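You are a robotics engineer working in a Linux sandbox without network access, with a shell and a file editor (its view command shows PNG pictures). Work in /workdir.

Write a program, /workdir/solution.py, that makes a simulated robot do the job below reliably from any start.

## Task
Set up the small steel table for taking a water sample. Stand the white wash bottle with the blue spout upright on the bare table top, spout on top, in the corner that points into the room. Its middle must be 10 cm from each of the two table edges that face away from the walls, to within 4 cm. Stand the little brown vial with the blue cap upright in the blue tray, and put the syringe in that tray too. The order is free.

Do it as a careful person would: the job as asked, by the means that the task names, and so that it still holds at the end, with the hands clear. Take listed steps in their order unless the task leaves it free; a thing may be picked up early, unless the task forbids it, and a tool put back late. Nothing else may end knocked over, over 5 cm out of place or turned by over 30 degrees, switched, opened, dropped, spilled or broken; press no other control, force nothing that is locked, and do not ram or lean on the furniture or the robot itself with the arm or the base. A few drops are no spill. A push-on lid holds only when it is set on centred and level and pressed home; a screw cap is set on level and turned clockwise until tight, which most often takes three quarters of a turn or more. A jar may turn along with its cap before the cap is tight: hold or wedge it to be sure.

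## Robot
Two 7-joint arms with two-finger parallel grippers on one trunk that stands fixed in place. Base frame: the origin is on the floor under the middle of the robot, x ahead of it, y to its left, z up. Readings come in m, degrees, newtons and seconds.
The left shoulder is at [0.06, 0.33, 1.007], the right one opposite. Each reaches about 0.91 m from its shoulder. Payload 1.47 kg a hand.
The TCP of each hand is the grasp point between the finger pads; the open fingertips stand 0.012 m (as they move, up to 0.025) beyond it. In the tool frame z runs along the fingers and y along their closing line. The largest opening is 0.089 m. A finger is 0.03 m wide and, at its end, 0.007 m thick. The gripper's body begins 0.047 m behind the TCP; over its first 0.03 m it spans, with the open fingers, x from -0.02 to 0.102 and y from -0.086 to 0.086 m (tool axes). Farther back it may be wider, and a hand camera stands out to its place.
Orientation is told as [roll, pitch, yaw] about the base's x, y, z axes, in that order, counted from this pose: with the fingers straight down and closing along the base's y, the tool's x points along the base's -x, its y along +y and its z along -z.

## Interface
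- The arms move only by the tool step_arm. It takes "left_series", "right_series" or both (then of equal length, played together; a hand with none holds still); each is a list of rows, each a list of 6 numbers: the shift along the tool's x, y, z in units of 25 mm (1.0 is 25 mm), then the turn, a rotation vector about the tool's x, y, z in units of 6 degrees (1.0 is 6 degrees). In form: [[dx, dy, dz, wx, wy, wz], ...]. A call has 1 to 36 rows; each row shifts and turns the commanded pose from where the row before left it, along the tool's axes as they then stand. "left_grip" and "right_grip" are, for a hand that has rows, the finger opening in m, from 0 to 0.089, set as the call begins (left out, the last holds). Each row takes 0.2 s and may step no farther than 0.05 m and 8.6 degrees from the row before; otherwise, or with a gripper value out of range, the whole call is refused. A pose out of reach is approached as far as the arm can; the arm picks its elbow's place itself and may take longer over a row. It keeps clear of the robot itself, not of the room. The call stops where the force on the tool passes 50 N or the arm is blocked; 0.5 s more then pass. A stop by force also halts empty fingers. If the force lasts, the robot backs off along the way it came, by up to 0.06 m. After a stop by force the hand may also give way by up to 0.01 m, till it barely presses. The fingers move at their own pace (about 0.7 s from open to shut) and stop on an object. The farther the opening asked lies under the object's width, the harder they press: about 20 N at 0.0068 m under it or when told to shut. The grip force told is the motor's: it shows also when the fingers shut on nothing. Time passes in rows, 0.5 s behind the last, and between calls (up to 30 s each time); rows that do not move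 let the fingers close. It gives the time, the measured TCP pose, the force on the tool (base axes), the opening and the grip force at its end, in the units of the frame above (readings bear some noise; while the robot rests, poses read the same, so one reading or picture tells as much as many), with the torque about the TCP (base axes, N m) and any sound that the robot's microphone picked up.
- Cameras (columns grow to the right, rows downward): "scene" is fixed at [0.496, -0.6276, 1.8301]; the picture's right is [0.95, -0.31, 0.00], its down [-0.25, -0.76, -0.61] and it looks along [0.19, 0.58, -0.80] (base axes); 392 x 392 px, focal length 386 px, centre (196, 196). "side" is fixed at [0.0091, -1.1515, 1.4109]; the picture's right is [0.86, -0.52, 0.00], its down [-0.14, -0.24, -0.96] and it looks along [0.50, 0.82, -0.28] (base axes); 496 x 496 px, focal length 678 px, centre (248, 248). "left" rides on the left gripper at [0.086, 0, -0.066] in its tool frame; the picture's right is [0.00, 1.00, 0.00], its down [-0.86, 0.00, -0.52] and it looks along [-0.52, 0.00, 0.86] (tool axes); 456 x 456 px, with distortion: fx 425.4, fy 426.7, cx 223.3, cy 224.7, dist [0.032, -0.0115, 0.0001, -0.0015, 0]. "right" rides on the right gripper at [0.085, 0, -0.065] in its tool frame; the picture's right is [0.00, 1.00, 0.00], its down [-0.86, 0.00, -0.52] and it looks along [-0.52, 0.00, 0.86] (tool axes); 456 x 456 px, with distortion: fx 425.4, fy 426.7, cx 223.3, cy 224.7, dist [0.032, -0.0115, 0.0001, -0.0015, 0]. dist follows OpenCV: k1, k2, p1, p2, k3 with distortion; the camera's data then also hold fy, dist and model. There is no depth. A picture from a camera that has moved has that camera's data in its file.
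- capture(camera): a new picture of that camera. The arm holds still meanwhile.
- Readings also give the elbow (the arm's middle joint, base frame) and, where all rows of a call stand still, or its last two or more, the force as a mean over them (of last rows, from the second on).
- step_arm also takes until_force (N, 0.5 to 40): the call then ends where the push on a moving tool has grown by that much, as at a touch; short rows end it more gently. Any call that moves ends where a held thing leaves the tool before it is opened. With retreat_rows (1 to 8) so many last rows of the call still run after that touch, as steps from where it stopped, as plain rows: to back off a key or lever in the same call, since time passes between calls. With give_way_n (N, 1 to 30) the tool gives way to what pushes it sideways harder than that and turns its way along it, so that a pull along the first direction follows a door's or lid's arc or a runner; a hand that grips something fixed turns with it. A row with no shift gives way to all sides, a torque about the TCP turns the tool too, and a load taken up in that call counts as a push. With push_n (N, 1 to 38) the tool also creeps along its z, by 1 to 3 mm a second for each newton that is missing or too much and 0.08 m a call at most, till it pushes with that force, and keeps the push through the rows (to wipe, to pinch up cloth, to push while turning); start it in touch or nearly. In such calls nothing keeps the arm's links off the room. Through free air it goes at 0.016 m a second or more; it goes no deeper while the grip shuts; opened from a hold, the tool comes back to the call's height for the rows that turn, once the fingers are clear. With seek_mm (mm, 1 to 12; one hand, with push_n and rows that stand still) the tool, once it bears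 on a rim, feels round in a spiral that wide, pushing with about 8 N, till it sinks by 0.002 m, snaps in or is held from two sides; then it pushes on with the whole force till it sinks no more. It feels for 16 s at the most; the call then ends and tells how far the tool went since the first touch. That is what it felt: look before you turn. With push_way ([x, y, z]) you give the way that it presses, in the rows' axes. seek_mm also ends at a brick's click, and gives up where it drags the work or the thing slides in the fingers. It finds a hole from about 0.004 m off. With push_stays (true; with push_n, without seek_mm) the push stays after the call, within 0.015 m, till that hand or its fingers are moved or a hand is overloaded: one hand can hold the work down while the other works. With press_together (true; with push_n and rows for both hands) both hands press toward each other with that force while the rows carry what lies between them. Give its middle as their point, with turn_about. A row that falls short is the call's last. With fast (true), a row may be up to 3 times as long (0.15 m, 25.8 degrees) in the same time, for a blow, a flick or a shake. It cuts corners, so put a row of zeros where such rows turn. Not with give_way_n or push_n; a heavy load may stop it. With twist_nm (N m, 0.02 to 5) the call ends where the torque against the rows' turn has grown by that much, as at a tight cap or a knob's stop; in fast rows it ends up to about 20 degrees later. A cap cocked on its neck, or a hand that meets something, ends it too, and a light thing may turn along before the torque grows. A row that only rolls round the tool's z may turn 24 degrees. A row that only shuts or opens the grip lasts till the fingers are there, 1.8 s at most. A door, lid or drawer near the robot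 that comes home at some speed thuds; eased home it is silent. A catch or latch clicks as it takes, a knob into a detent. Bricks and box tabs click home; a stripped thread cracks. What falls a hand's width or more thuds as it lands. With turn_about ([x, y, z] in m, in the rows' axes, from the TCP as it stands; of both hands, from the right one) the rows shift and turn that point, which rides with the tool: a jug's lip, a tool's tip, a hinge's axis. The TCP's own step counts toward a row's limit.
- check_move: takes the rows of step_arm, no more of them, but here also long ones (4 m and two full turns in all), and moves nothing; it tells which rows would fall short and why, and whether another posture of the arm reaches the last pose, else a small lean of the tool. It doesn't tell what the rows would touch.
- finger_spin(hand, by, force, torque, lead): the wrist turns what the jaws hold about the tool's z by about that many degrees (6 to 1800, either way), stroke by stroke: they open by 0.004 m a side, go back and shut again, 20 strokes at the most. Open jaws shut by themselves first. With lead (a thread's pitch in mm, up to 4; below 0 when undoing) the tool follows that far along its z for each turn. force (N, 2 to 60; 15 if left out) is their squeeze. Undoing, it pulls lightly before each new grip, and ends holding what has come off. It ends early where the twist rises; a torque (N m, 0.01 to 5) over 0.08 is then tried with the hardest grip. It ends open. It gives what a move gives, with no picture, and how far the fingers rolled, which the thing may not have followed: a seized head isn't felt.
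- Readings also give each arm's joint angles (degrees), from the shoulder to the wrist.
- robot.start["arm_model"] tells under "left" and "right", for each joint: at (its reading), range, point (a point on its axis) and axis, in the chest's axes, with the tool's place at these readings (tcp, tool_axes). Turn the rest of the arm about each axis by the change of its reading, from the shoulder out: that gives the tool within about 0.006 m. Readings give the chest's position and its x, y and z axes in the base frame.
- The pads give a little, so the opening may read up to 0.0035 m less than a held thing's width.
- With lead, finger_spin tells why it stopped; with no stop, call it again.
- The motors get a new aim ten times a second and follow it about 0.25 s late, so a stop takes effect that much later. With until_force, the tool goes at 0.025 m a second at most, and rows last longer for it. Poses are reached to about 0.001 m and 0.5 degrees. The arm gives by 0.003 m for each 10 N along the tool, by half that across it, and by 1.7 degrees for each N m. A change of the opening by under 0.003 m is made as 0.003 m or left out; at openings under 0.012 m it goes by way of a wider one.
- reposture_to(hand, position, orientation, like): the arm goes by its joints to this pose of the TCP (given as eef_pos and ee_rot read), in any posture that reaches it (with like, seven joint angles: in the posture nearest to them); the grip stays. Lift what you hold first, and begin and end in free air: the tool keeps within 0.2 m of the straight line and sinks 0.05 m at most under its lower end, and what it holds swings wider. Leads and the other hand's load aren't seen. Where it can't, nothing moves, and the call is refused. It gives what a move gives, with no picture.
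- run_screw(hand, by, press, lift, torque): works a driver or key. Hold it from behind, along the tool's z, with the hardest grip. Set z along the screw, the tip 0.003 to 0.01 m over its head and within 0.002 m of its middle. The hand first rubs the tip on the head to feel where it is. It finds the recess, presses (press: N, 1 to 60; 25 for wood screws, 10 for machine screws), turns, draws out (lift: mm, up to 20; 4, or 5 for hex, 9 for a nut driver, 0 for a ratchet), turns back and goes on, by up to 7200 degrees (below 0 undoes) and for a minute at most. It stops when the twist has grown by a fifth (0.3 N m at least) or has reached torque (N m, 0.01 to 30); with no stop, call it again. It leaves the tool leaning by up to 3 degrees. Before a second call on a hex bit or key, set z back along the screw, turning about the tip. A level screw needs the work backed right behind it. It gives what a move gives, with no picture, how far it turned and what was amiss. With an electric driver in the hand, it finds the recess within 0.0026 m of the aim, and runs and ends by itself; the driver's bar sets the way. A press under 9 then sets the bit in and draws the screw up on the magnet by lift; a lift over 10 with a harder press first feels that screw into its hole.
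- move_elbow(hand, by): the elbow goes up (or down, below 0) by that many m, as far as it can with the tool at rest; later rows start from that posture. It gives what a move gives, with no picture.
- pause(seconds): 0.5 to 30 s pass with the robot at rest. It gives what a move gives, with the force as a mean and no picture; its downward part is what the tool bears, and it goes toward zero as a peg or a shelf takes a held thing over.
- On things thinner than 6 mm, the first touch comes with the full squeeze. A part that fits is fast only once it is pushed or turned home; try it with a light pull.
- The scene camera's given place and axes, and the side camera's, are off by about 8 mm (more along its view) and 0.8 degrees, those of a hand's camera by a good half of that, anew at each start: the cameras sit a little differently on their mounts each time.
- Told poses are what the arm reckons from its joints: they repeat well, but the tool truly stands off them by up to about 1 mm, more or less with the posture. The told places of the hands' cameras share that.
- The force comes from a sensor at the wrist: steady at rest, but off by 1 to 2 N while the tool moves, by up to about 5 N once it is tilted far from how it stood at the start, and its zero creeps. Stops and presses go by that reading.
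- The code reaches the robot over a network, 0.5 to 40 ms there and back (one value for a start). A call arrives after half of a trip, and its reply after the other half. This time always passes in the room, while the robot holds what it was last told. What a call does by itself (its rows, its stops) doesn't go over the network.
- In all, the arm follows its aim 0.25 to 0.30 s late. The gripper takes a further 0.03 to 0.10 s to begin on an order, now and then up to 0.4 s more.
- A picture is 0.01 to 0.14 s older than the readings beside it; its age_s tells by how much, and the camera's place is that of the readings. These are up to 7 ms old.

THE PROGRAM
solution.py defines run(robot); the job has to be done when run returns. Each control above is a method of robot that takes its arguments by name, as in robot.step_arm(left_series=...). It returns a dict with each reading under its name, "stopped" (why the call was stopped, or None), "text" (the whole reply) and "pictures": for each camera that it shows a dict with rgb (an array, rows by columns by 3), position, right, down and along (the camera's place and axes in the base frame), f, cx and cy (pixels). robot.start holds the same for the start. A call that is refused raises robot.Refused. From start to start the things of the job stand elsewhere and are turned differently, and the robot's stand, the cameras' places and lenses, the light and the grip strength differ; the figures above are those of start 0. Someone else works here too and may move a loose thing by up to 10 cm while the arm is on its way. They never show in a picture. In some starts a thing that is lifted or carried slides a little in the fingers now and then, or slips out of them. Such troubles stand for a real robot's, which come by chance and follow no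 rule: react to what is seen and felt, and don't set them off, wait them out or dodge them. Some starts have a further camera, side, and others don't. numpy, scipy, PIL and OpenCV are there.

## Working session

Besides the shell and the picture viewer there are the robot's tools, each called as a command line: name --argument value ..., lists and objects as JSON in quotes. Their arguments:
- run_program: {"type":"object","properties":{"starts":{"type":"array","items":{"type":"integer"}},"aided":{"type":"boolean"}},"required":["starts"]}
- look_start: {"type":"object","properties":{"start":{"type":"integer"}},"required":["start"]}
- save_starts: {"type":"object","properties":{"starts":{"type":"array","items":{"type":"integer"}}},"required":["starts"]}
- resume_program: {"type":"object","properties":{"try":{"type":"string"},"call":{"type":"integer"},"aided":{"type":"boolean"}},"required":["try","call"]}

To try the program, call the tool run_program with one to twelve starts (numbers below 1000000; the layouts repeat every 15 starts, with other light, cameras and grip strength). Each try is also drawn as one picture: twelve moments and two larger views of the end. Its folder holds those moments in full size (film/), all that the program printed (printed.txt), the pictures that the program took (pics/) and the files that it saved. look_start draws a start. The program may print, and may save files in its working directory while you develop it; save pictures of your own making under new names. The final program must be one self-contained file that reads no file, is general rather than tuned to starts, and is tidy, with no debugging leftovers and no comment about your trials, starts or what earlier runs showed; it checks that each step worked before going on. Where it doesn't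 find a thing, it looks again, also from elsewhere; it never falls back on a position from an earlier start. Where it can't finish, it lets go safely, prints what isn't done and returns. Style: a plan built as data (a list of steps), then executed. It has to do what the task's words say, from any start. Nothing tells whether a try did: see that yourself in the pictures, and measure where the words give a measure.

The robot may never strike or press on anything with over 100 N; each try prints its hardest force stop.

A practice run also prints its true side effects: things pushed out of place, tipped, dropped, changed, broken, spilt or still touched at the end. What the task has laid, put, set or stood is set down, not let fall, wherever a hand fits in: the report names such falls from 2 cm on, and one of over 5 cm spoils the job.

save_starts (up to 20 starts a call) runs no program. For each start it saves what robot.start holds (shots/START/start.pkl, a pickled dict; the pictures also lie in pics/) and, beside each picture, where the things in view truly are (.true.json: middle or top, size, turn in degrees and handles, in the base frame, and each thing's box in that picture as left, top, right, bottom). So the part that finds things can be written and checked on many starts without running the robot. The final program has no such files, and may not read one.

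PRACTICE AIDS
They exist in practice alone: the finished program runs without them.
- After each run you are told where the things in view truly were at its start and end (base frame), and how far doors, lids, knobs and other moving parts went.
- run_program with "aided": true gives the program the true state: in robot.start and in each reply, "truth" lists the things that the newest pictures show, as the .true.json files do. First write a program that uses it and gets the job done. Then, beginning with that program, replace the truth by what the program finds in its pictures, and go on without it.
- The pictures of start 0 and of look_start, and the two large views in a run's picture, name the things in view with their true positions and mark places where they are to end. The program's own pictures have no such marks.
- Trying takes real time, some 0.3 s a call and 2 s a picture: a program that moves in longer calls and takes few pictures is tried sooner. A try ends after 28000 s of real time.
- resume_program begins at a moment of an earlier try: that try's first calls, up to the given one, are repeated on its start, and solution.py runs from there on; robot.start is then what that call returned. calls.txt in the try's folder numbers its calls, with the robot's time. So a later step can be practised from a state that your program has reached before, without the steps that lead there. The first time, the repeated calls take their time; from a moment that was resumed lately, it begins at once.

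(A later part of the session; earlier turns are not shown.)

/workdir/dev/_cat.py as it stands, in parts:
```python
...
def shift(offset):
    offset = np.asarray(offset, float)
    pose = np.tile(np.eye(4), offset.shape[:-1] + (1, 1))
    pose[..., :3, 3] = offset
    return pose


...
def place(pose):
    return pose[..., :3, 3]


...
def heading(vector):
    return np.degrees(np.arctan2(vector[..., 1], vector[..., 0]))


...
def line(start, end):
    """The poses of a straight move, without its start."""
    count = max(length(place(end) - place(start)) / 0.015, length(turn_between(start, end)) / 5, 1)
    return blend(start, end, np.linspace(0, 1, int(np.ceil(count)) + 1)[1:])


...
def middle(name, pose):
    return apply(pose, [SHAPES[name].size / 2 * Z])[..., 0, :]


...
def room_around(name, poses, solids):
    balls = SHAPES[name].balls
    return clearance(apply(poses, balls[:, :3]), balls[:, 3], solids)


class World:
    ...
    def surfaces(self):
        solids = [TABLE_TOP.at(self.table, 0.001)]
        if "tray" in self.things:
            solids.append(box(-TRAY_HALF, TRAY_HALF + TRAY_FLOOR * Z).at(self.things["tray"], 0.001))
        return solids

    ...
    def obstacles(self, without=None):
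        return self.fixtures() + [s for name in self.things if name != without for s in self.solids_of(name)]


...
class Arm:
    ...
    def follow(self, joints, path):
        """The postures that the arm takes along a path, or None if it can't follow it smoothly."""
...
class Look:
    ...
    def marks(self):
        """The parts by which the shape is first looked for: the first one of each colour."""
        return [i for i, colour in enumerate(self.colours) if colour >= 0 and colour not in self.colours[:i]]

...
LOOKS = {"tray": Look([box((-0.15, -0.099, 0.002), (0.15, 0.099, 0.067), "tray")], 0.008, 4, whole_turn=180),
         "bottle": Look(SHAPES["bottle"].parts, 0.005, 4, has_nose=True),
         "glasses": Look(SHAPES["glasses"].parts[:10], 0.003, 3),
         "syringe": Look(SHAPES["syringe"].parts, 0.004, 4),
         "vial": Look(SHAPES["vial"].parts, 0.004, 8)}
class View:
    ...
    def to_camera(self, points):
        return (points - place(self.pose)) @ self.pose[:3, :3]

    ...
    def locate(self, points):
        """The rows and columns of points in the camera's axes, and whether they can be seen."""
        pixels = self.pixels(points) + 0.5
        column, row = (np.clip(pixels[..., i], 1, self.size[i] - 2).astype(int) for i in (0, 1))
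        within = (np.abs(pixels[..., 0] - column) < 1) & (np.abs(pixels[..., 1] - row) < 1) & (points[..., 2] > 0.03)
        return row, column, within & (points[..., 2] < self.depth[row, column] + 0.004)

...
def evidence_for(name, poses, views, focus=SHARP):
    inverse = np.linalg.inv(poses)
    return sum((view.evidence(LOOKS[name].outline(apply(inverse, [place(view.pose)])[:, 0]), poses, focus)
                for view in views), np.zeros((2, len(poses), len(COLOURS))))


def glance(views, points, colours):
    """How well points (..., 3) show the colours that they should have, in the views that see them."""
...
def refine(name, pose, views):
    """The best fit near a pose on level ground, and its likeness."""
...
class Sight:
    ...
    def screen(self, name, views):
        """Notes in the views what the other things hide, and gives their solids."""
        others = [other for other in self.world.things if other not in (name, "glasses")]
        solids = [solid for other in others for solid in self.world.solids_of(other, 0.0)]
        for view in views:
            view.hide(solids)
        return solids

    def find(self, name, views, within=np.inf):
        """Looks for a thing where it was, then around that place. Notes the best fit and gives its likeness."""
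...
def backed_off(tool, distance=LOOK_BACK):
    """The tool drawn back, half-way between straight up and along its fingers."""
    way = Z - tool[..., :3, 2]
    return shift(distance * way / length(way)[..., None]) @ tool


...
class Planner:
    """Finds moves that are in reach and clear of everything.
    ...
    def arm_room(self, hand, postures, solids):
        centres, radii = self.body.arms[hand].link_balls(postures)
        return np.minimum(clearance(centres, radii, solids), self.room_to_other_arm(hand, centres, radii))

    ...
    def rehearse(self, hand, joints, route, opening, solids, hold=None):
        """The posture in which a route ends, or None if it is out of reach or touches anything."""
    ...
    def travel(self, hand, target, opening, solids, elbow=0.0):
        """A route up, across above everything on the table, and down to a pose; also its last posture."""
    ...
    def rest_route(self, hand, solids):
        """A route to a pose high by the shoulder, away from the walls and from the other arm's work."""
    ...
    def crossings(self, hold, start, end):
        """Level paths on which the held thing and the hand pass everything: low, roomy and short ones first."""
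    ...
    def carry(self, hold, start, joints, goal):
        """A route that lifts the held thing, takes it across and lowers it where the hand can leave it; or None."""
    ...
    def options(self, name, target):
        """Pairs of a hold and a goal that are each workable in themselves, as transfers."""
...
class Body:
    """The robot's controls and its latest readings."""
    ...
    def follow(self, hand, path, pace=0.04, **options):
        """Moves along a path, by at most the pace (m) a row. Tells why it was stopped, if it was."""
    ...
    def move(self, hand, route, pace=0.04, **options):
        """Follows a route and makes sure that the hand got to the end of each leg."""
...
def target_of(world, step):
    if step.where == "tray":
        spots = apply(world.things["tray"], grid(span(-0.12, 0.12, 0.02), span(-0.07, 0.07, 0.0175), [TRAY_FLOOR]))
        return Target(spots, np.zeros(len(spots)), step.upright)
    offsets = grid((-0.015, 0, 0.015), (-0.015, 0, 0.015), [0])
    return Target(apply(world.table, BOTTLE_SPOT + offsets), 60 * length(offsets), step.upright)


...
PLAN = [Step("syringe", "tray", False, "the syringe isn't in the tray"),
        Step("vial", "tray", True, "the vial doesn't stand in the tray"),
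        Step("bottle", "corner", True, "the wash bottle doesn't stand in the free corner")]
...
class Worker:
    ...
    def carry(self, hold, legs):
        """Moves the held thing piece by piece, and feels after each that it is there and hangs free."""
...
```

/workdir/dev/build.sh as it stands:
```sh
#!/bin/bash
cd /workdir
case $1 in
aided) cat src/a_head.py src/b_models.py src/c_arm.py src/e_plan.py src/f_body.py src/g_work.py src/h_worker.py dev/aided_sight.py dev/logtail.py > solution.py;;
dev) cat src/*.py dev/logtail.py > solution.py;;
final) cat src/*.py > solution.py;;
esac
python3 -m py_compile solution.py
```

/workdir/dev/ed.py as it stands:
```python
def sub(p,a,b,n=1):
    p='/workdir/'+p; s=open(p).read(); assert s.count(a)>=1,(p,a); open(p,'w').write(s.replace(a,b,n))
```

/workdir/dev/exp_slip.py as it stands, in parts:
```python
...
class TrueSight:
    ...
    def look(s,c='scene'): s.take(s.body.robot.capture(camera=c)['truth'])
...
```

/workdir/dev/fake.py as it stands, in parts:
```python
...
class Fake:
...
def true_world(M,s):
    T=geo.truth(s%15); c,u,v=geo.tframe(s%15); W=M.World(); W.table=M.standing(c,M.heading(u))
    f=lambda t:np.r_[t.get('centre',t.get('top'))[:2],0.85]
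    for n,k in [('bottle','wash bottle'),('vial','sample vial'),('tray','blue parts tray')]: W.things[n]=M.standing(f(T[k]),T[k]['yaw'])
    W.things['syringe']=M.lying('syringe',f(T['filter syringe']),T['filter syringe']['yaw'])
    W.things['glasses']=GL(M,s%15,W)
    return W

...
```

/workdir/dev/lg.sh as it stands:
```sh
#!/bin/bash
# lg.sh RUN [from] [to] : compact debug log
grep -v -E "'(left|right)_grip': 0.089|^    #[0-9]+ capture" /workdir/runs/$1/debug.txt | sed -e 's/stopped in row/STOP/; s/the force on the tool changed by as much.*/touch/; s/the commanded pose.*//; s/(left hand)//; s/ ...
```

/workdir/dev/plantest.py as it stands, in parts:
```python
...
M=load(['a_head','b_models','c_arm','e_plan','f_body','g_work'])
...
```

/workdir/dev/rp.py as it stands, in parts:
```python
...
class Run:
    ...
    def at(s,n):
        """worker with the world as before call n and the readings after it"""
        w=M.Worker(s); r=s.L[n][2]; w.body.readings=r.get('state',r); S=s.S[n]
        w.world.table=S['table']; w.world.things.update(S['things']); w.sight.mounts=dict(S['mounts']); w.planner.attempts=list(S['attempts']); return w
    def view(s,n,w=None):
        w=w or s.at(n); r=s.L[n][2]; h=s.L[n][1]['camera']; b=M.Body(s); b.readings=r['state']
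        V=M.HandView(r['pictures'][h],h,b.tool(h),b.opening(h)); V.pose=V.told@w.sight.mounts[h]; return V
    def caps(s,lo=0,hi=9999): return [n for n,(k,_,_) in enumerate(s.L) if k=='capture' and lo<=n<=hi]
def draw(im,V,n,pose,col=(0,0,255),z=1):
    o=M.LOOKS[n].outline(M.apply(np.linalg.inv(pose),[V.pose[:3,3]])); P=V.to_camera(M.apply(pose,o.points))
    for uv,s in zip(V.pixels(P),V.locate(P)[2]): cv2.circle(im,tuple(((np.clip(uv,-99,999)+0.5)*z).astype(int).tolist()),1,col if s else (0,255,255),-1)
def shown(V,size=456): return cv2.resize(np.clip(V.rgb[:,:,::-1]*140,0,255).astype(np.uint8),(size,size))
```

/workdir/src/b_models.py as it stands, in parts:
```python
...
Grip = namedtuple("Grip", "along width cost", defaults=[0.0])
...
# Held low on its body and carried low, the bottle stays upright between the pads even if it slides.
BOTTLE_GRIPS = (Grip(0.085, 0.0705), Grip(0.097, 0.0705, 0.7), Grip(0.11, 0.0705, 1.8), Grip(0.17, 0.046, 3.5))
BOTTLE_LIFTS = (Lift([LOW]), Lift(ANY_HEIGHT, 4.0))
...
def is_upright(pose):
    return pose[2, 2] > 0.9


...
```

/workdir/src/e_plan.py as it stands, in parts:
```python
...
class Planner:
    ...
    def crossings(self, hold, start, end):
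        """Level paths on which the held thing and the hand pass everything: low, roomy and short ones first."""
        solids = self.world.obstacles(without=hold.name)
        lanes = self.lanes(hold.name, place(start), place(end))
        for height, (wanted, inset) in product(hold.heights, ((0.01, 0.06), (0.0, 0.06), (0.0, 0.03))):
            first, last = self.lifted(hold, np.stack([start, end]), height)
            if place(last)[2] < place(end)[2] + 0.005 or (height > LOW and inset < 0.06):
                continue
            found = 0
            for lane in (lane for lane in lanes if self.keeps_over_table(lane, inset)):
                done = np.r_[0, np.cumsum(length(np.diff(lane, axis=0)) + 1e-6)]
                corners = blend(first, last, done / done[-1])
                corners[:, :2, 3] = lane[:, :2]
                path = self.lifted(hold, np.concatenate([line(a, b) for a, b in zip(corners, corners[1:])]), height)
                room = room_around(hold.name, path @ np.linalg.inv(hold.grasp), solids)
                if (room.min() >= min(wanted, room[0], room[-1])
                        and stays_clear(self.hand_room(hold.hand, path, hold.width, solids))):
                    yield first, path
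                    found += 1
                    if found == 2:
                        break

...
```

```bash
cd /workdir; python3 - <<'E'
import sys; sys.path.insert(0,'dev')
from ed import sub
sub('src/e_plan.py','''        solids = self.world.obstacles(without=hold.name)
        lanes = self.lanes(hold.name, place(start), place(end))
''','''        solids, held = self.world.obstacles(without=hold.name), np.linalg.inv(hold.grasp)
        lanes = self.lanes(hold.name, middle(hold.name, start @ held), middle(hold.name, end @ held))
''')
sub('src/e_plan.py','''                corners[:, :2, 3] = lane[:, :2]
''','''                corners = shift(lane - middle(hold.name, corners @ held) * [1, 1, 0]) @ corners
''')
sub('src/e_plan.py','room_around(hold.name, path @ np.linalg.inv(hold.grasp), solids)\n                if (room','room_around(hold.name, path @ held, solids)\n                if (room')
E
cd dev; (OMP_NUM_THREADS=1 timeout 570 python3 plantest.py 7 12 > /tmp/p1.txt 2>&1 &  OMP_NUM_THREADS=1 timeout 570 python3 plantest.py 1 14 > /tmp/p2.txt 2>&1; wait); cat /tmp/p1.txt /tmp/p2.txt | sed 's/  rest.*//' | cut -c1-140
```

```text
start 7
   syringe 117    l c0.2 t11 tilt 10 at 0.043 op 0.046 el 0 lift 0.096 16 12 1 120 10 41 -49 | 33 45 0 68 -1 57 3
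   vial    117    r c0.2 t5 tilt 20 at 0.052 op 0.057 el 0 lift 0.099 15 2 0 134 9 25 -18 | 25 43 4 71 -3 45 0
   bottle  9      r c2.6 t4 tilt 70 at 0.112 op 0.089 el 0 lift 0.025 -27 66 71 86 39 -29 -93 | -31 62 91 153 28 -68 -72
start 12
   bottle  9      r c1.7 t48 tilt 80 at 0.086 op 0.089 el -40 lift 0.025 16 67 -31 69 -27 -44 46 | 67 34 -30 143 -6 -74 17
   syringe 165    l c3.4 t98 tilt 19 at 0.052 op 0.046 el -40 lift 0.021 24 55 -40 60 14 69 136 | 28 18 -12 115 15 29 37
   syringe 117    l c1.5 t6 tilt 21 at 0.049 op 0.046 el 0 lift 0.096 21 18 -1 115 -20 29 67 | 15 53 9 59 -8 47 25
   vial    117    l c0.3 t4 tilt 20 at 0.052 op 0.057 el 0 lift 0.099 17 0 0 135 19 29 -42 | 16 48 -2 63 9 50 -20
start 1
   bottle  9      r c1.1 t10 tilt 80 at 0.086 op 0.089 el -40 lift 0.025 23 62 -38 86 -1 -41 34 | 66 33 -28 143 -6 -74 16
   syringe 173    l c1.3 t93 tilt 13 at 0.059 op 0.046 el -40 lift 0.056 31 42 -37 84 30 51 -51 | 68 54 -50 67 27 76 54
   syringe 117    l c2.9 t4 tilt 30 at 0.067 op 0.046 el -40 lift 0.096 74 39 -39 93 -8 46 79 | 24 59 -12 53 12 39 -2
   vial    173    l c1.4 t63 tilt 20 at 0.052 op 0.057 el 0 lift 0.059 16 2 1 131 25 36 -65 | 48 50 -8 60 -9 56 47
   vial    117    l c2.4 t4 tilt 40 at 0.050 op 0.057 el 0 lift 0.099 47 41 -3 81 -45 37 77 | 5 62 16 52 -21 29 7
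start 14
   bottle  9      r c1.2 t12 tilt 80 at 0.086 op 0.089 el 0 lift 0.025 30 34 -14 134 -15 -70 11 | 49 27 -6 152 14 -78 2
   syringe 117    l c4.2 t17 tilt 31 at 0.044 op 0.046 el -75 lift 0.096 60 33 -52 113 4 24 32 | 27 55 -12 59 24 37 -40
   vial    117    r c0.8 t2 tilt 30 at 0.051 op 0.057 el 0 lift 0.099 19 31 2 97 19 24 -32 | 25 55 -4 57 10 39 -13
```

```bash
cd /workdir; python3 - <<'E'
import sys; sys.path.insert(0,'dev')
from ed import sub
sub('src/b_models.py','Grip(0.11, 0.0705, 1.8), Grip(0.17, 0.046, 3.5))','Grip(0.11, 0.0705, 2.4), Grip(0.17, 0.046, 4.0))')
E
cd dev; cat > dbg.py <<'E'
from rp import *
import time
for name,k in (('022_start120',12),('022_start128',None),('022_start124',None),('022_start127',14)):
    R=Run(name); ns=R.caps(); ns=ns[-k:][:6] if k else ns[-6:]
    w=R.at(len(R.L)-1); views=[R.view(n,w) for n in ns]
    for th in ('syringe','vial','bottle'):
        old=w.world.things.pop(th,None); t=time.time(); f=w.sight.find(th,views); p=w.world.things.get(th)
        print(name,th,round(f,2),None if p is None else (M.middle(th,p),M.is_upright(p)),None if old is None else M.middle(th,old),round(time.time()-t,1))
E
(OMP_NUM_THREADS=1 timeout 570 python3 plantest.py 7 9 > /tmp/p1.txt 2>&1 & OMP_NUM_THREADS=1 python3 dbg.py; wait); cat /tmp/p1.txt | sed 's/  rest.*//' | cut -c1-140
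```

```text
022_start120 syringe 0.56 (array([ 0.745, -0.074,  0.865]), np.False_) None 13.2
022_start120 vial 0.56 (array([ 0.808, -0.05 ,  0.884]), np.True_) [ 0.807 -0.05   0.884] 7.7
022_start120 bottle 0.75 (array([ 0.483, -0.013,  0.965]), np.True_) [ 0.483 -0.013  0.965] 23.8
022_start128 syringe 0.56 (array([0.774, 0.038, 0.865]), np.False_) [0.775 0.038 0.865] 10.2
022_start128 vial 0.52 (array([0.858, 0.088, 0.884]), np.True_) [0.858 0.087 0.884] 8.5
022_start128 bottle 0.8 (array([ 0.447, -0.049,  0.965]), np.True_) [ 0.447 -0.049  0.965] 20.6
022_start124 syringe 0.57 (array([0.824, 0.025, 0.865]), np.False_) [0.824 0.026 0.865] 9.7
022_start124 vial 0.6 (array([ 0.726, -0.022,  0.884]), np.True_) [ 0.726 -0.022  0.884] 7.3
022_start124 bottle 0.36 None [ 0.45  -0.048  0.965] 18.0
022_start127 syringe 0.59 (array([ 0.645, -0.042,  0.865]), np.False_) [ 0.645 -0.043  0.865] 11.2
022_start127 vial 0.48 (array([0.718, 0.026, 0.884]), np.True_) [0.719 0.026 0.884] 8.1
022_start127 bottle 0.03 None None 15.8
start 7
   syringe 117    l c0.2 t14 tilt 10 at 0.043 op 0.046 el 0 lift 0.096 16 12 1 120 10 41 -49 | 33 45 0 68 -1 57 3
   vial    117    r c0.2 t5 tilt 20 at 0.052 op 0.057 el 0 lift 0.099 15 2 0 134 9 25 -18 | 25 43 4 71 -3 45 0
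   bottle  9      r c3.2 t6 tilt 70 at 0.112 op 0.089 el 0 lift 0.025 -27 66 71 86 39 -29 -93 | -31 62 91 153 28 -68 -72
start 9
   syringe 117    r c0.2 t8 tilt 10 at 0.059 op 0.046 el 0 lift 0.096 7 46 0 67 -9 62 61 | -14 8 -1 126 0 37 -1
   vial    117    r c0.4 t5 tilt 0 at 0.052 op 0.057 el 0 lift 0.099 14 -30 0 156 0 54 -6 | -6 16 -20 108 7 57 1
   bottle  9      l c3.0 t5 tilt 70 at 0.099 op 0.089 el 40 lift 0.025 52 70 42 48 37 28 -88 | 10 82 92 116 32 -53 -104
```

```bash
cd /workdir/dev; cat > dbg.py <<'E'
from rp import *
R=Run('022_start124'); ns=R.caps()[-6:]
w=R.at(len(R.L)-1); views=[R.view(n,w) for n in ns]
pose=w.world.things['bottle']; w.sight.screen('bottle',views); look=M.LOOKS['bottle']
print(M.refine('bottle',pose,views)[1])
for i in look.marks():
    p=M.place(pose@look.parts[i].pose)[None]
    print('mark',i,M.glance(views,p,look.colours[i]),[(bool(V.locate(V.to_camera(p))[2][0]),float(M.glance([V],p,look.colours[i])[0].round(2))) for V in views])
ims=[]
for V in views:
    im=shown(V); draw(im,V,'bottle',pose); ims.append(cv2.resize(im,(300,300)))
cv2.imwrite('v.png',np.vstack([np.hstack(ims[:3]),np.hstack(ims[3:])]))
E
OMP_NUM_THREADS=1 python3 dbg.py; cat > dbg2.py <<'E'
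from plantest import *
R=Fake(M,7); B=M.Body(R); W=true_world(M,7); P=M.Planner(B,W)
for h in M.HANDS: B.move(h,P.rest_route(h,W.obstacles()))
del W.things['vial'],W.things['syringe']
inv=np.linalg.inv(W.table); T=M.target_of(W,M.PLAN[2]); arm=B.arms['right']
for o in sorted(P.options('bottle',T),key=lambda o:o.cost)[:9]:
    hold=o.hold._replace(heights=[0.025]); g=W.things['bottle']@hold.grasp; end=o.goal@hold.grasp
    msg=f"{o.cost:.1f} {hold.hand} at {hold.grasp[2,3]:.3f} tilt {np.degrees(np.arccos(-g[2,2])):.0f} el {hold.elbow} head {M.heading((inv@g)[:3,2]):.0f}->{M.heading((inv@end)[:3,2]):.0f}"
    try: _,q=P.travel(hold.hand,M.backed_off(g),hold.opening,W.obstacles(),hold.elbow)
    except M.NoWay: print(msg,'no travel'); continue
    sol=W.obstacles(without='bottle')
    q=P.rehearse(hold.hand,q,[M.line(M.backed_off(g),g)],hold.opening,sol)
    if q is None: print(msg,'no grasp'); continue
    C=list(P.crossings(hold,g,end)); print(msg,q.round(),[len(p) for _,p in C],P.carry(hold,g,q,o.goal) is not None)
    for first,path in C[-1:]:
        full=np.concatenate([M.line(g,first),path,M.line(path[-1],end)]); Q=arm.follow(q,full)
        if Q is None:
            k=max(i for i in range(1,len(full)) if arm.follow(q,full[:i]) is not None); print('    unfollowable at',k,len(full),M.place(inv@full[k]),arm.follow(q,full[:k])[-1].round())
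        else:
            r=P.arm_room(hold.hand,Q,sol+W.surfaces()); print('    arm room',r.min().round(3),r.argmin(),len(r),Q[r.argmin()].round(),Q[-1].round(),M.place(inv@full[r.argmin()]))
E
OMP_NUM_THREADS=1 python3 dbg2.py
```

```text
0.7562437096731711
mark 0 [0.] [(False, 0.0), (False, 0.0), (False, 0.0), (False, 0.0), (False, 0.0), (False, 0.0)]
mark 4 [0.] [(False, 0.0), (False, 0.0), (False, 0.0), (False, 0.0), (False, 0.0), (False, 0.0)]
2.6 right at 0.098 tilt 80 el -75.0 head 66->90 [ 33.  68. -54.  81. -21. -53.  61.] [41, 85] False
    unfollowable at 39 89 [0.085 0.072 0.123] [ 29.  72. -48.  55. -34. -43.  71.]
2.7 right at 0.086 tilt 80 el -75.0 head 66->90 [ 33.  70. -53.  81. -20. -54.  60.] [41, 85] False
    arm room -0.041 63 89 [ 60.  69. -47.  69. -12. -33.  52.] [ 93.  46. -58. 152.  -7. -83.  38.] [-0.202  0.141  0.111]
2.9 right at 0.087 tilt 70 el -75.0 head 66->90 no travel
2.9 right at 0.099 tilt 70 el -75.0 head 66->90 no travel
3.2 right at 0.112 tilt 70 el 0.0 head 66->90 [-26.  65.  70.  86.  38. -29. -92.] [41, 85] True
    unfollowable at 43 89 [0.087 0.132 0.137] [ 18.  69.  13.  39.  47.   6. -61.]
3.6 right at 0.098 tilt 80 el -75.0 head 66->90 [ 33.  68. -54.  81. -21. -53.  61.] [40, 86] False
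    unfollowable at 39 90 [0.085 0.072 0.123] [ 29.  72. -48.  55. -34. -43.  71.]
3.7 right at 0.086 tilt 80 el -75.0 head 66->-15 [ 33.  70. -53.  81. -20. -54.  60.] [41] False
    arm room -0.099 36 45 [132. 106. -95. 117.  28.  68.  73.] [111. 102. -98.  81.  23.  93.  84.] [-0.207 -0.242  0.111]
3.9 right at 0.087 tilt 70 el -75.0 head 66->105 no travel
3.9 right at 0.111 tilt 80 el -40.0 head 66->90 [ 25.  59. -35.  83. -26. -49.  45.] [41, 85] True
    unfollowable at 40 89 [0.086 0.087 0.136] [ 19.  69. -23.  48. -47. -33.  61.]
```

View /workdir/dev/v.png

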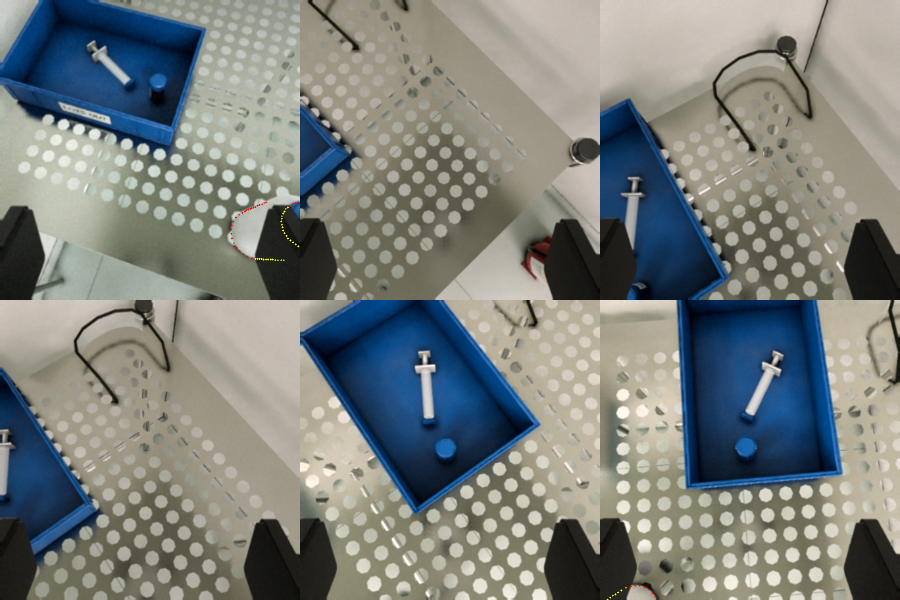

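```bash
cd /workdir; awk 'length>120{print FILENAME":"FNR": "length}' src/*.py; dev/build.sh dev
```

```text
(no output)
```

run_program --starts '[127,132,133,134,142,144]' --aided false

```text
start 127: the program ran to its end; ended at 454 s after 242 calls; force stops 0; side effects: none; picture: runs/023_start127/film.png
truly, at the start (base frame, m): sample vial middle [0.553, -0.191, 0.88], turned -94.0 degrees; blue parts tray top [0.669, -0.02, 0.854], turned -137.0 degrees; filter syringe middle [0.551, 0.179, 0.861], turned 122.0 degrees; wash bottle middle [0.841, -0.172, 0.965], turned -84.0 degrees; service table top [0.75, -0.028, 0.85], turned 135.0 degrees; water polisher flush button middle [0.398, 0.426, 1.06], slid to -0.0 (shut 0.0, open 0.003); water polisher power switch middle [0.31, 0.509, 1.06], turned to 90.0 degrees (shut 0.0, open 90.0)
truly, at the end (base frame, m): sample vial middle [0.714, 0.026, 0.884], turned -95.0 degrees; blue parts tray top [0.669, -0.02, 0.854], turned -137.0 degrees; filter syringe middle [0.641, -0.043, 0.865], turned 150.0 degrees; wash bottle middle [0.452, 0.017, 0.965], turned -59.0 degrees; service table top [0.75, -0.028, 0.85], turned 135.0 degrees; water polisher flush button middle [0.398, 0.426, 1.06], slid to -0.0 (shut 0.0, open 0.003); water polisher power switch middle [0.31, 0.509, 1.06], turned to 90.0 degrees (shut 0.0, open 90.0); water polisher feed valve middle [0.305, 0.475, 0.951], turned to 90.0 degrees (shut 0.0, open 90.0)
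truly, parts that move: water polisher flush button slides from 0 (shut) to 3 (open) mm: -0 at the start, -0 to -0 on the way, -0 at the end; water polisher power switch turns from 0 (shut) to 90 (open) degrees: 90 at the start, 90 to 90 on the way, 90 at the end; water polisher feed valve turns from 0 (shut) to 90 (open) degrees: 90 at the start, 90 to 90 on the way, 90 at the end
sl vr Trying anew: the vial isn't where it should be.
br Trying anew: the right hand didn't get there: stopped in row 6 (right hand): the held thing left the tool; the commanded pose is now the measured one.
br The table is set up.
real 1040

start 132: the program ran to its end; ended at 789 s after 384 calls; force stops 0; side effects: none; picture: runs/023_start132/film.png
truly, at the start (base frame, m): sample vial middle [0.529, 0.165, 0.88], turned 1.0 degrees; blue parts tray top [0.827, 0.115, 0.854], turned 45.0 degrees; filter syringe middle [0.749, 0.369, 0.861], turned 139.0 degrees; wash bottle middle [0.882, -0.21, 0.965], turned -177.0 degrees; service table top [0.785, 0.007, 0.85], turned 135.0 degrees; water polisher power switch middle [0.346, 0.544, 1.06], turned to 90.0 degrees (shut 0.0, open 90.0); water polisher feed valve middle [0.341, 0.51, 0.951], turned to 90.0 degrees (shut 0.0, open 90.0)
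truly, at the end (base frame, m): sample vial middle [0.846, 0.157, 0.884], turned 46.0 degrees; blue parts tray top [0.827, 0.115, 0.854], turned 45.0 degrees; filter syringe middle [0.802, 0.087, 0.868], turned -15.0 degrees; wash bottle middle [0.48, 0.053, 0.965], turned -146.0 degrees; service table top [0.785, 0.007, 0.85], turned 135.0 degrees; water polisher power switch middle [0.346, 0.544, 1.06], turned to 90.0 degrees (shut 0.0, open 90.0); water polisher feed valve middle [0.341, 0.51, 0.951], turned to 90.0 degrees (shut 0.0, open 90.0)
truly, parts that move: water polisher power switch turns from 0 (shut) to 90 (open) degrees: 90 at the start, 90 to 90 on the way, 90 at the end; water polisher feed valve turns from 0 (shut) to 90 (open) degrees: 90 at the start, 90 to 90 on the way, 90 at the end
br Trying anew: a move was refused: it found no way there; nothing moved.
br Trying anew: a move was refused: it found no way there; nothing moved.
br Trying anew: a move was refused: it found no way there; nothing moved.
br sl sl Trying anew: the left hand didn't get there: stopped in row 6 (left hand): the held thing left the tool; the commanded pose is now the measured one.
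sl Trying anew: the left hand didn't get there: stopped in row 7 (left hand): the held thing left the tool; the commanded pose is now the measured one.
sl Trying anew: the left hand didn't get there: stopped in row 6 (left hand): the held thing left the tool; the commanded pose is now the measured one.
sl vl The table is set up.
real 1828

start 133: the program ran to its end; ended at 253 s after 137 calls; force stops 0; side effects: none; picture: runs/023_start133/film.png
truly, at the start (base frame, m): sample vial middle [0.576, -0.004, 0.88], turned -118.0 degrees; blue parts tray top [0.81, 0.132, 0.854], turned -121.0 degrees; filter syringe middle [0.631, 0.287, 0.861], turned 165.0 degrees; wash bottle middle [0.53, -0.134, 0.965], turned -126.0 degrees; service table top [0.75, -0.028, 0.85], turned 135.0 degrees; water polisher flush button middle [0.398, 0.426, 1.06], slid to -0.0 (shut 0.0, open 0.003); water polisher power switch middle [0.31, 0.509, 1.06], turned to 90.0 degrees (shut 0.0, open 90.0); water polisher feed valve middle [0.305, 0.475, 0.951], turned to 90.0 degrees (shut 0.0, open 90.0)
truly, at the end (base frame, m): sample vial middle [0.832, 0.163, 0.884], turned 5.0 degrees; blue parts tray top [0.81, 0.132, 0.854], turned -121.0 degrees; filter syringe middle [0.782, 0.079, 0.865], turned 90.0 degrees; wash bottle middle [0.445, 0.015, 0.965], turned -98.0 degrees; service table top [0.75, -0.028, 0.85], turned 135.0 degrees; water polisher flush button middle [0.398, 0.426, 1.06], slid to -0.0 (shut 0.0, open 0.003); water polisher power switch middle [0.31, 0.509, 1.06], turned to 90.0 degrees (shut 0.0, open 90.0); water polisher feed valve middle [0.305, 0.475, 0.951], turned to 90.0 degrees (shut 0.0, open 90.0)
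truly, parts that move: water polisher flush button slides from 0 (shut) to 3 (open) mm: -0 at the start, -0 to -0 on the way, -0 at the end; water polisher power switch turns from 0 (shut) to 90 (open) degrees: 90 at the start, 90 to 90 on the way, 90 at the end; water polisher feed valve turns from 0 (shut) to 90 (open) degrees: 90 at the start, 90 to 90 on the way, 90 at the end
br sl vl The table is set up.
real 629

start 134: the program ran to its end; ended at 280 s after 144 calls; force stops 0; side effects: none; picture: runs/023_start134/film.png
truly, at the start (base frame, m): sample vial middle [0.711, -0.077, 0.88], turned 142.0 degrees; blue parts tray top [0.865, 0.041, 0.854], turned 36.0 degrees; filter syringe middle [0.684, 0.257, 0.861], turned 20.0 degrees; wash bottle middle [0.619, -0.086, 0.965], turned 46.0 degrees; service table top [0.785, -0.064, 0.85], turned 135.0 degrees; water polisher flush button middle [0.433, 0.391, 1.06], slid to -0.0 (shut 0.0, open 0.003); water polisher power switch middle [0.346, 0.473, 1.06], turned to 90.0 degrees (shut 0.0, open 90.0); water polisher feed valve middle [0.341, 0.44, 0.951], turned to 90.0 degrees (shut 0.0, open 90.0)
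truly, at the end (base frame, m): sample vial middle [0.816, -0.022, 0.884], turned 146.0 degrees; blue parts tray top [0.865, 0.041, 0.854], turned 36.0 degrees; filter syringe middle [0.838, 0.015, 0.865], turned -30.0 degrees; wash bottle middle [0.482, -0.013, 0.965], turned 59.0 degrees; service table top [0.785, -0.064, 0.85], turned 135.0 degrees; water polisher flush button middle [0.433, 0.391, 1.06], slid to -0.0 (shut 0.0, open 0.003); water polisher power switch middle [0.346, 0.473, 1.06], turned to 90.0 degrees (shut 0.0, open 90.0); water polisher feed valve middle [0.341, 0.44, 0.951], turned to 90.0 degrees (shut 0.0, open 90.0)
truly, parts that move: water polisher flush button slides from 0 (shut) to 3 (open) mm: -0 at the start, -0 to -0 on the way, -0 at the end; water polisher power switch turns from 0 (shut) to 90 (open) degrees: 90 at the start, 90 to 90 on the way, 90 at the end; water polisher feed valve turns from 0 (shut) to 90 (open) degrees: 90 at the start, 90 to 90 on the way, 90 at the end
br sl vr The table is set up.
real 680

start 142: the program ran to its end; ended at 342 s after 180 calls; force stops 0; side effects: none; picture: runs/023_start142/film.png
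truly, at the start (base frame, m): sample vial middle [0.553, -0.191, 0.88], turned -94.0 degrees; blue parts tray top [0.669, -0.02, 0.854], turned -137.0 degrees; filter syringe middle [0.551, 0.179, 0.861], turned 122.0 degrees; wash bottle middle [0.841, -0.172, 0.965], turned -84.0 degrees; service table top [0.75, -0.028, 0.85], turned 135.0 degrees; water polisher flush button middle [0.398, 0.426, 1.06], slid to -0.0 (shut 0.0, open 0.003); parts tray middle [0.669, -0.02, 0.885], turned -137.0 degrees
truly, at the end (base frame, m): sample vial middle [0.717, 0.025, 0.884], turned -93.0 degrees; blue parts tray top [0.669, -0.02, 0.854], turned -137.0 degrees; filter syringe middle [0.645, -0.045, 0.865], turned 150.0 degrees; wash bottle middle [0.45, 0.017, 0.965], turned -59.0 degrees; service table top [0.75, -0.028, 0.85], turned 135.0 degrees; water polisher flush button middle [0.398, 0.426, 1.06], slid to -0.0 (shut 0.0, open 0.003); water polisher power switch middle [0.31, 0.509, 1.06], turned to 90.0 degrees (shut 0.0, open 90.0); water polisher feed valve middle [0.305, 0.475, 0.951], turned to 90.0 degrees (shut 0.0, open 90.0)
truly, parts that move: water polisher flush button slides from 0 (shut) to 3 (open) mm: -0 at the start, -0 to -0 on the way, -0 at the end; water polisher power switch turns from 0 (shut) to 90 (open) degrees: 90 at the start, 90 to 90 on the way, 90 at the end; water polisher feed valve turns from 0 (shut) to 90 (open) degrees: 90 at the start, 90 to 90 on the way, 90 at the end
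sl vr Trying anew: the vial isn't where it should be.
br The table is set up.
real 854

start 144: the program ran to its end; ended at 391 s after 198 calls; force stops 0; side effects: none; picture: runs/023_start144/film.png
truly, at the start (base frame, m): sample vial middle [0.347, -0.256, 0.88], turned 80.0 degrees; blue parts tray top [0.555, -0.486, 0.854], turned 99.0 degrees; filter syringe middle [0.75, -0.277, 0.861], turned 130.0 degrees; wash bottle middle [0.27, -0.508, 0.965], turned 172.0 degrees; water polisher flush button middle [0.583, 0.02, 1.06], slid to -0.0 (shut 0.0, open 0.003); water polisher power switch middle [0.579, 0.14, 1.06], turned to 90.0 degrees (shut 0.0, open 90.0); water polisher feed valve middle [0.552, 0.12, 0.951], turned to 90.0 degrees (shut 0.0, open 90.0)
truly, at the end (base frame, m): sample vial middle [0.55, -0.546, 0.884], turned 32.0 degrees; filter syringe middle [0.555, -0.464, 0.865], turned 165.0 degrees; wash bottle middle [0.327, -0.3, 0.965], turned -156.0 degrees; water polisher door middle [0.583, 0.336, 1.062], turned to 0.0 degrees (shut 0.0, open 110.0); water polisher power switch middle [0.579, 0.14, 1.06], turned to 90.0 degrees (shut 0.0, open 90.0)
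truly, parts that move: water polisher flush button slides from 0 (shut) to 3 (open) mm: -0 at the start, -0 to -0 on the way, -0 at the end; water polisher power switch turns from 0 (shut) to 90 (open) degrees: 90 at the start, 90 to 90 on the way, 90 at the end; water polisher feed valve turns from 0 (shut) to 90 (open) degrees: 90 at the start, 90 to 90 on the way, 90 at the end; water polisher door turns from 0 (shut) to 110 (open) degrees: 0 at the start, 0 to 0 on the way, 0 at the end
sr vr Trying anew: the vial isn't where it should be.
br The table is set up.
real 972
```

```bash
cd /workdir; dev/lg.sh 023_start132 | grep -E "TRANSFER|!!|find syringe [0-9]v|touch |left tool|the held|'left_grip': 0.012|left \{\}" | cut -c1-125 | head -70; for s in 127 142 144; do echo $s; dev/lg.sh 023_start$s | grep -B4 "vial isn't where" | head -5 | cut -c1-120; done
```

```text
find syringe 6v 0.74 [0.749 0.369 0.861] lying 139
TRANSFER bottle right cost 1.9 tilt 80 at 0.086 op 0.089 el -75.0 to [0.483 0.056 0.965]
!! move_thing a move was refused: it found no way there; nothing moved
find syringe 6v 0.78 [0.75  0.37  0.861] lying 140
TRANSFER bottle right cost 2.9 tilt 80 at 0.086 op 0.089 el -75.0 to [0.483 0.056 0.965]
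!! move_thing a move was refused: it found no way there; nothing moved
find syringe 6v 0.78 [0.75  0.369 0.861] lying 139
TRANSFER bottle right cost 3.8 tilt 80 at 0.086 op 0.089 el -75.0 to [0.483 0.056 0.965]
!! move_thing a move was refused: it found no way there; nothing moved
find syringe 6v 0.77 [0.749 0.369 0.861] lying 140
TRANSFER bottle right cost 4.8 tilt 80 at 0.171 op 0.076 el 0.0 to [0.484 0.056 0.965]
touch 0.4 mm
TRANSFER syringe left cost 3.4 tilt 19 at 0.052 op 0.046 el -40.0 to [0.639 0.155 0.861]
find syringe 1v 0.76 [0.747 0.367 0.861] lying 139
find syringe 1v 0.72 [0.747 0.367 0.861] lying 139
find syringe 1v 0.73 [0.749 0.367 0.861] lying 139
find syringe 1v 0.70 [0.749 0.368 0.861] lying 140
find syringe 1v 0.67 [0.751 0.365 0.861] lying 139
#151 t384.4 left {'left_grip': 0.012} z 0.8846 w 0.0156 g 18.1 F [-0.4, -0.4, 0.3]  
#152 t385.4 left {} z 0.9044 w 0.0156 g 18.5 F [-0.3, -0.2, 0.3]  
#153 t388.0 left {} z 0.9041 w 0.0156 g 18.5 F [0.0, -0.6, 0.6]  
#154 t390.5 left {} z 0.9056 w 0.0156 g 18.7 F [0.1, -0.1, 0.9]  
#155 t392.9 left {} z 0.9048 w 0.0156 g 18.9 F [0.3, 0.0, 0.6]  
touch 3.6 mm
find syringe 1v 0.63 [0.639 0.155 0.861] lying 30
TRANSFER syringe left cost 1.7 tilt 21 at 0.049 op 0.046 el 0.0 to [0.799 0.061 0.865]
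find syringe 1v 0.73 [0.639 0.156 0.861] lying 31
find syringe 1v 0.71 [0.639 0.156 0.861] lying 30
find syringe 1v 0.69 [0.639 0.156 0.861] lying 31
find syringe 1v 0.67 [0.639 0.155 0.861] lying 31
find syringe 1v 0.73 [0.639 0.156 0.861] lying 29
#177 t430.3 left {'left_grip': 0.012} z 0.8822 w 0.0161 g 18.4 F [-0.5, -0.6, 0.9]  
#178 t431.8 left {} z 0.9404 w 0.0113 g 0.1 F [-0.2, -0.2, 0.6] STOP 6 : the held thing left the tool; 
!! move_thing the left hand didn't get there: STOP 6 : the held thing left the tool; 
find syringe 6v 0.78 [0.635 0.164 0.861] lying 8
TRANSFER syringe left cost 1.7 tilt 20 at 0.049 op 0.046 el 0.0 to [0.801 0.086 0.865]
find syringe 1v 0.76 [0.634 0.164 0.861] lying 7
find syringe 1v 0.75 [0.634 0.164 0.861] lying 7
find syringe 1v 0.71 [0.633 0.163 0.861] lying 7
find syringe 1v 0.66 [0.633 0.163 0.861] lying 7
find syringe 1v 0.74 [0.633 0.163 0.861] lying 7
#219 t502.7 left {'left_grip': 0.012} z 0.8801 w 0.0161 g 17.7 F [-0.4, -0.3, 1.1]  
#220 t504.6 left {} z 0.9565 w 0.0113 g 0.0 F [-0.4, -0.1, 1.2] STOP 7 : the held thing left the tool; 
!! move_thing the left hand didn't get there: STOP 7 : the held thing left the tool; 
find syringe 6v 0.71 [0.651 0.166 0.861] lying 5
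TRANSFER syringe left cost 2.1 tilt 21 at 0.063 op 0.046 el 0.0 to [0.786 0.072 0.865]
find syringe 1v 0.68 [0.65  0.166 0.861] lying 5
find syringe 1v 0.65 [0.65  0.166 0.861] lying 7
find syringe 1v 0.63 [0.649 0.166 0.861] lying 6
find syringe 1v 0.59 [0.647 0.165 0.861] lying 5
find syringe 1v 0.69 [0.651 0.165 0.861] lying 5
#261 t580.0 left {'left_grip': 0.012} z 0.8818 w 0.0161 g 17.7 F [-0.1, -0.5, 0.9]  
#262 t582.4 left {} z 0.9777 w 0.0161 g 17.2 F [-0.2, -0.6, 0.4]  
#263 t584.8 left {} z 0.9776 w 0.0161 g 16.9 F [-0.2, -0.5, 1.0]  
#264 t586.4 left {} z 0.9786 w 0.0124 g 0.0 F [-0.2, -0.3, 1.1] STOP 6 : the held thing left the tool; 
!! move_thing the left hand didn't get there: STOP 6 : the held thing left the tool; 
find syringe 6v 0.48 [0.768 0.076 0.865] lying 24
find syringe 8v 0.57 [0.768 0.076 0.865] lying 24
TRANSFER syringe left cost 2.6 tilt 20 at 0.063 op 0.034 el 0.0 to [0.8   0.087 0.865]
find syringe 1v 0.73 [0.766 0.077 0.865] lying 24
find syringe 1v 0.72 [0.765 0.076 0.865] lying 23
find syringe 1v 0.69 [0.764 0.075 0.865] lying 23
find syringe 1v 0.70 [0.763 0.075 0.865] lying 23
find syringe 1v 0.77 [0.764 0.076 0.865] lying 22
#314 t667.5 left {'left_grip': 0.012} z 0.8833 w 0.0161 g 16.8 F [-0.8, 0.0, 0.9]  
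#315 t668.4 left {} z 0.9013 w 0.0161 g 16.3 F [-0.4, -0.5, 0.5]  
#316 t671.0 left {} z 0.9004 w 0.0161 g 16.8 F [0.0, -0.4, 0.5]  
touch -0.4 mm
find syringe 1v 0.60 [0.803 0.086 0.865] lying -15
TRANSFER vial left cost 1.0 tilt 30 at 0.051 op 0.057 el 0.0 to [0.845 0.156 0.884]
127
#84 t161.8 right {'until_force': 3.0} z 0.9054 w 0.0264 g 18.6 F [0.3, -0.3, 1.1] STOP 22 : touch
touch -0.2 mm
#85 t162.7 right {'right_grip': 0.056999999999999995} z 0.9053 w 0.0571 g 0.0 F [0.2, -0.1, 0.5]  
find vial 1v 0.47 [0.626 0.069 0.867] lying 142
!! move_thing the vial isn't where it should be
142
#78 t160.8 right {'until_force': 3.0} z 0.9058 w 0.0264 g 18.7 F [0.1, 0.4, 1.0] STOP 21 : touch
touch 0.2 mm
#79 t162.0 right {'right_grip': 0.056999999999999995} z 0.9057 w 0.0573 g 0.0 F [-0.1, 0.3, 0.4]  
find vial 1v 0.75 [ 0.66  -0.099  0.867] lying -133
!! move_thing the vial isn't where it should be
144
#103 t215.0 right {'until_force': 3.0} z 0.9157 w 0.0264 g 15.4 F [0.0, -0.3, 0.8] STOP 4 : touch
touch 9.7 mm
#104 t216.1 right {'right_grip': 0.056999999999999995} z 0.9157 w 0.0564 g 0.0 F [-0.3, -0.1, 0.6]  
find vial 1v 0.47 [ 0.535 -0.436  0.867] lying 168
!! move_thing the vial isn't where it should be
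```

```bash
cd /workdir/dev; cat > dbg.py <<'E'
from rp import *
ims=[]
for s,n in ((127,87),(142,81),(144,106)):
    R=Run(f'023_start{s}'); n=R.caps(n-1)[0]; w=R.at(n); V=R.view(n,w); true=w.world.things['vial']
    w.sight.screen('vial',[V]); p,f=M.refine('vial',true,[V]); f2=w.sight.find('vial',[V],0.2); q=w.world.things['vial']
    print(s,n,round(f,2),M.place(p)-M.place(true),round(f2,2),M.evidence_for('vial',p[None],[V])[:,0].round().tolist(),M.evidence_for('vial',q[None],[V])[:,0].round().tolist())
    im=shown(V); draw(im,V,'vial',p,(0,255,0)); draw(im,V,'vial',q); ims.append(im)
cv2.imwrite('v.png',np.hstack(ims))
E
OMP_NUM_THREADS=1 python3 dbg.py
```

```text
127 87 0.37 [0.001 0.    0.   ] 0.47 [[84.0, 0.0, 7.0, 0.0, 0.0], [46.0, 0.0, 0.0, 0.0, 0.0]] [[0.0, 0.0, 58.0, 0.0, 0.0], [0.0, 0.0, 31.0, 0.0, 0.0]]
142 81 0.53 [0.001 0.001 0.   ] 0.75 [[80.0, 0.0, 0.0, 0.0, 0.0], [48.0, 0.0, 0.0, 0.0, 0.0]] [[0.0, 0.0, 35.0, 0.0, 0.0], [0.0, 0.0, 35.0, 0.0, 0.0]]
144 106 0.42 [ 0.004 -0.002  0.   ] 0.47 [[79.0, 0.0, 33.0, 0.0, 0.0], [38.0, 0.0, 16.0, 0.0, 0.0]] [[0.0, 0.0, 95.0, 0.0, 0.0], [0.0, 0.0, 48.0, 0.0, 0.0]]
```

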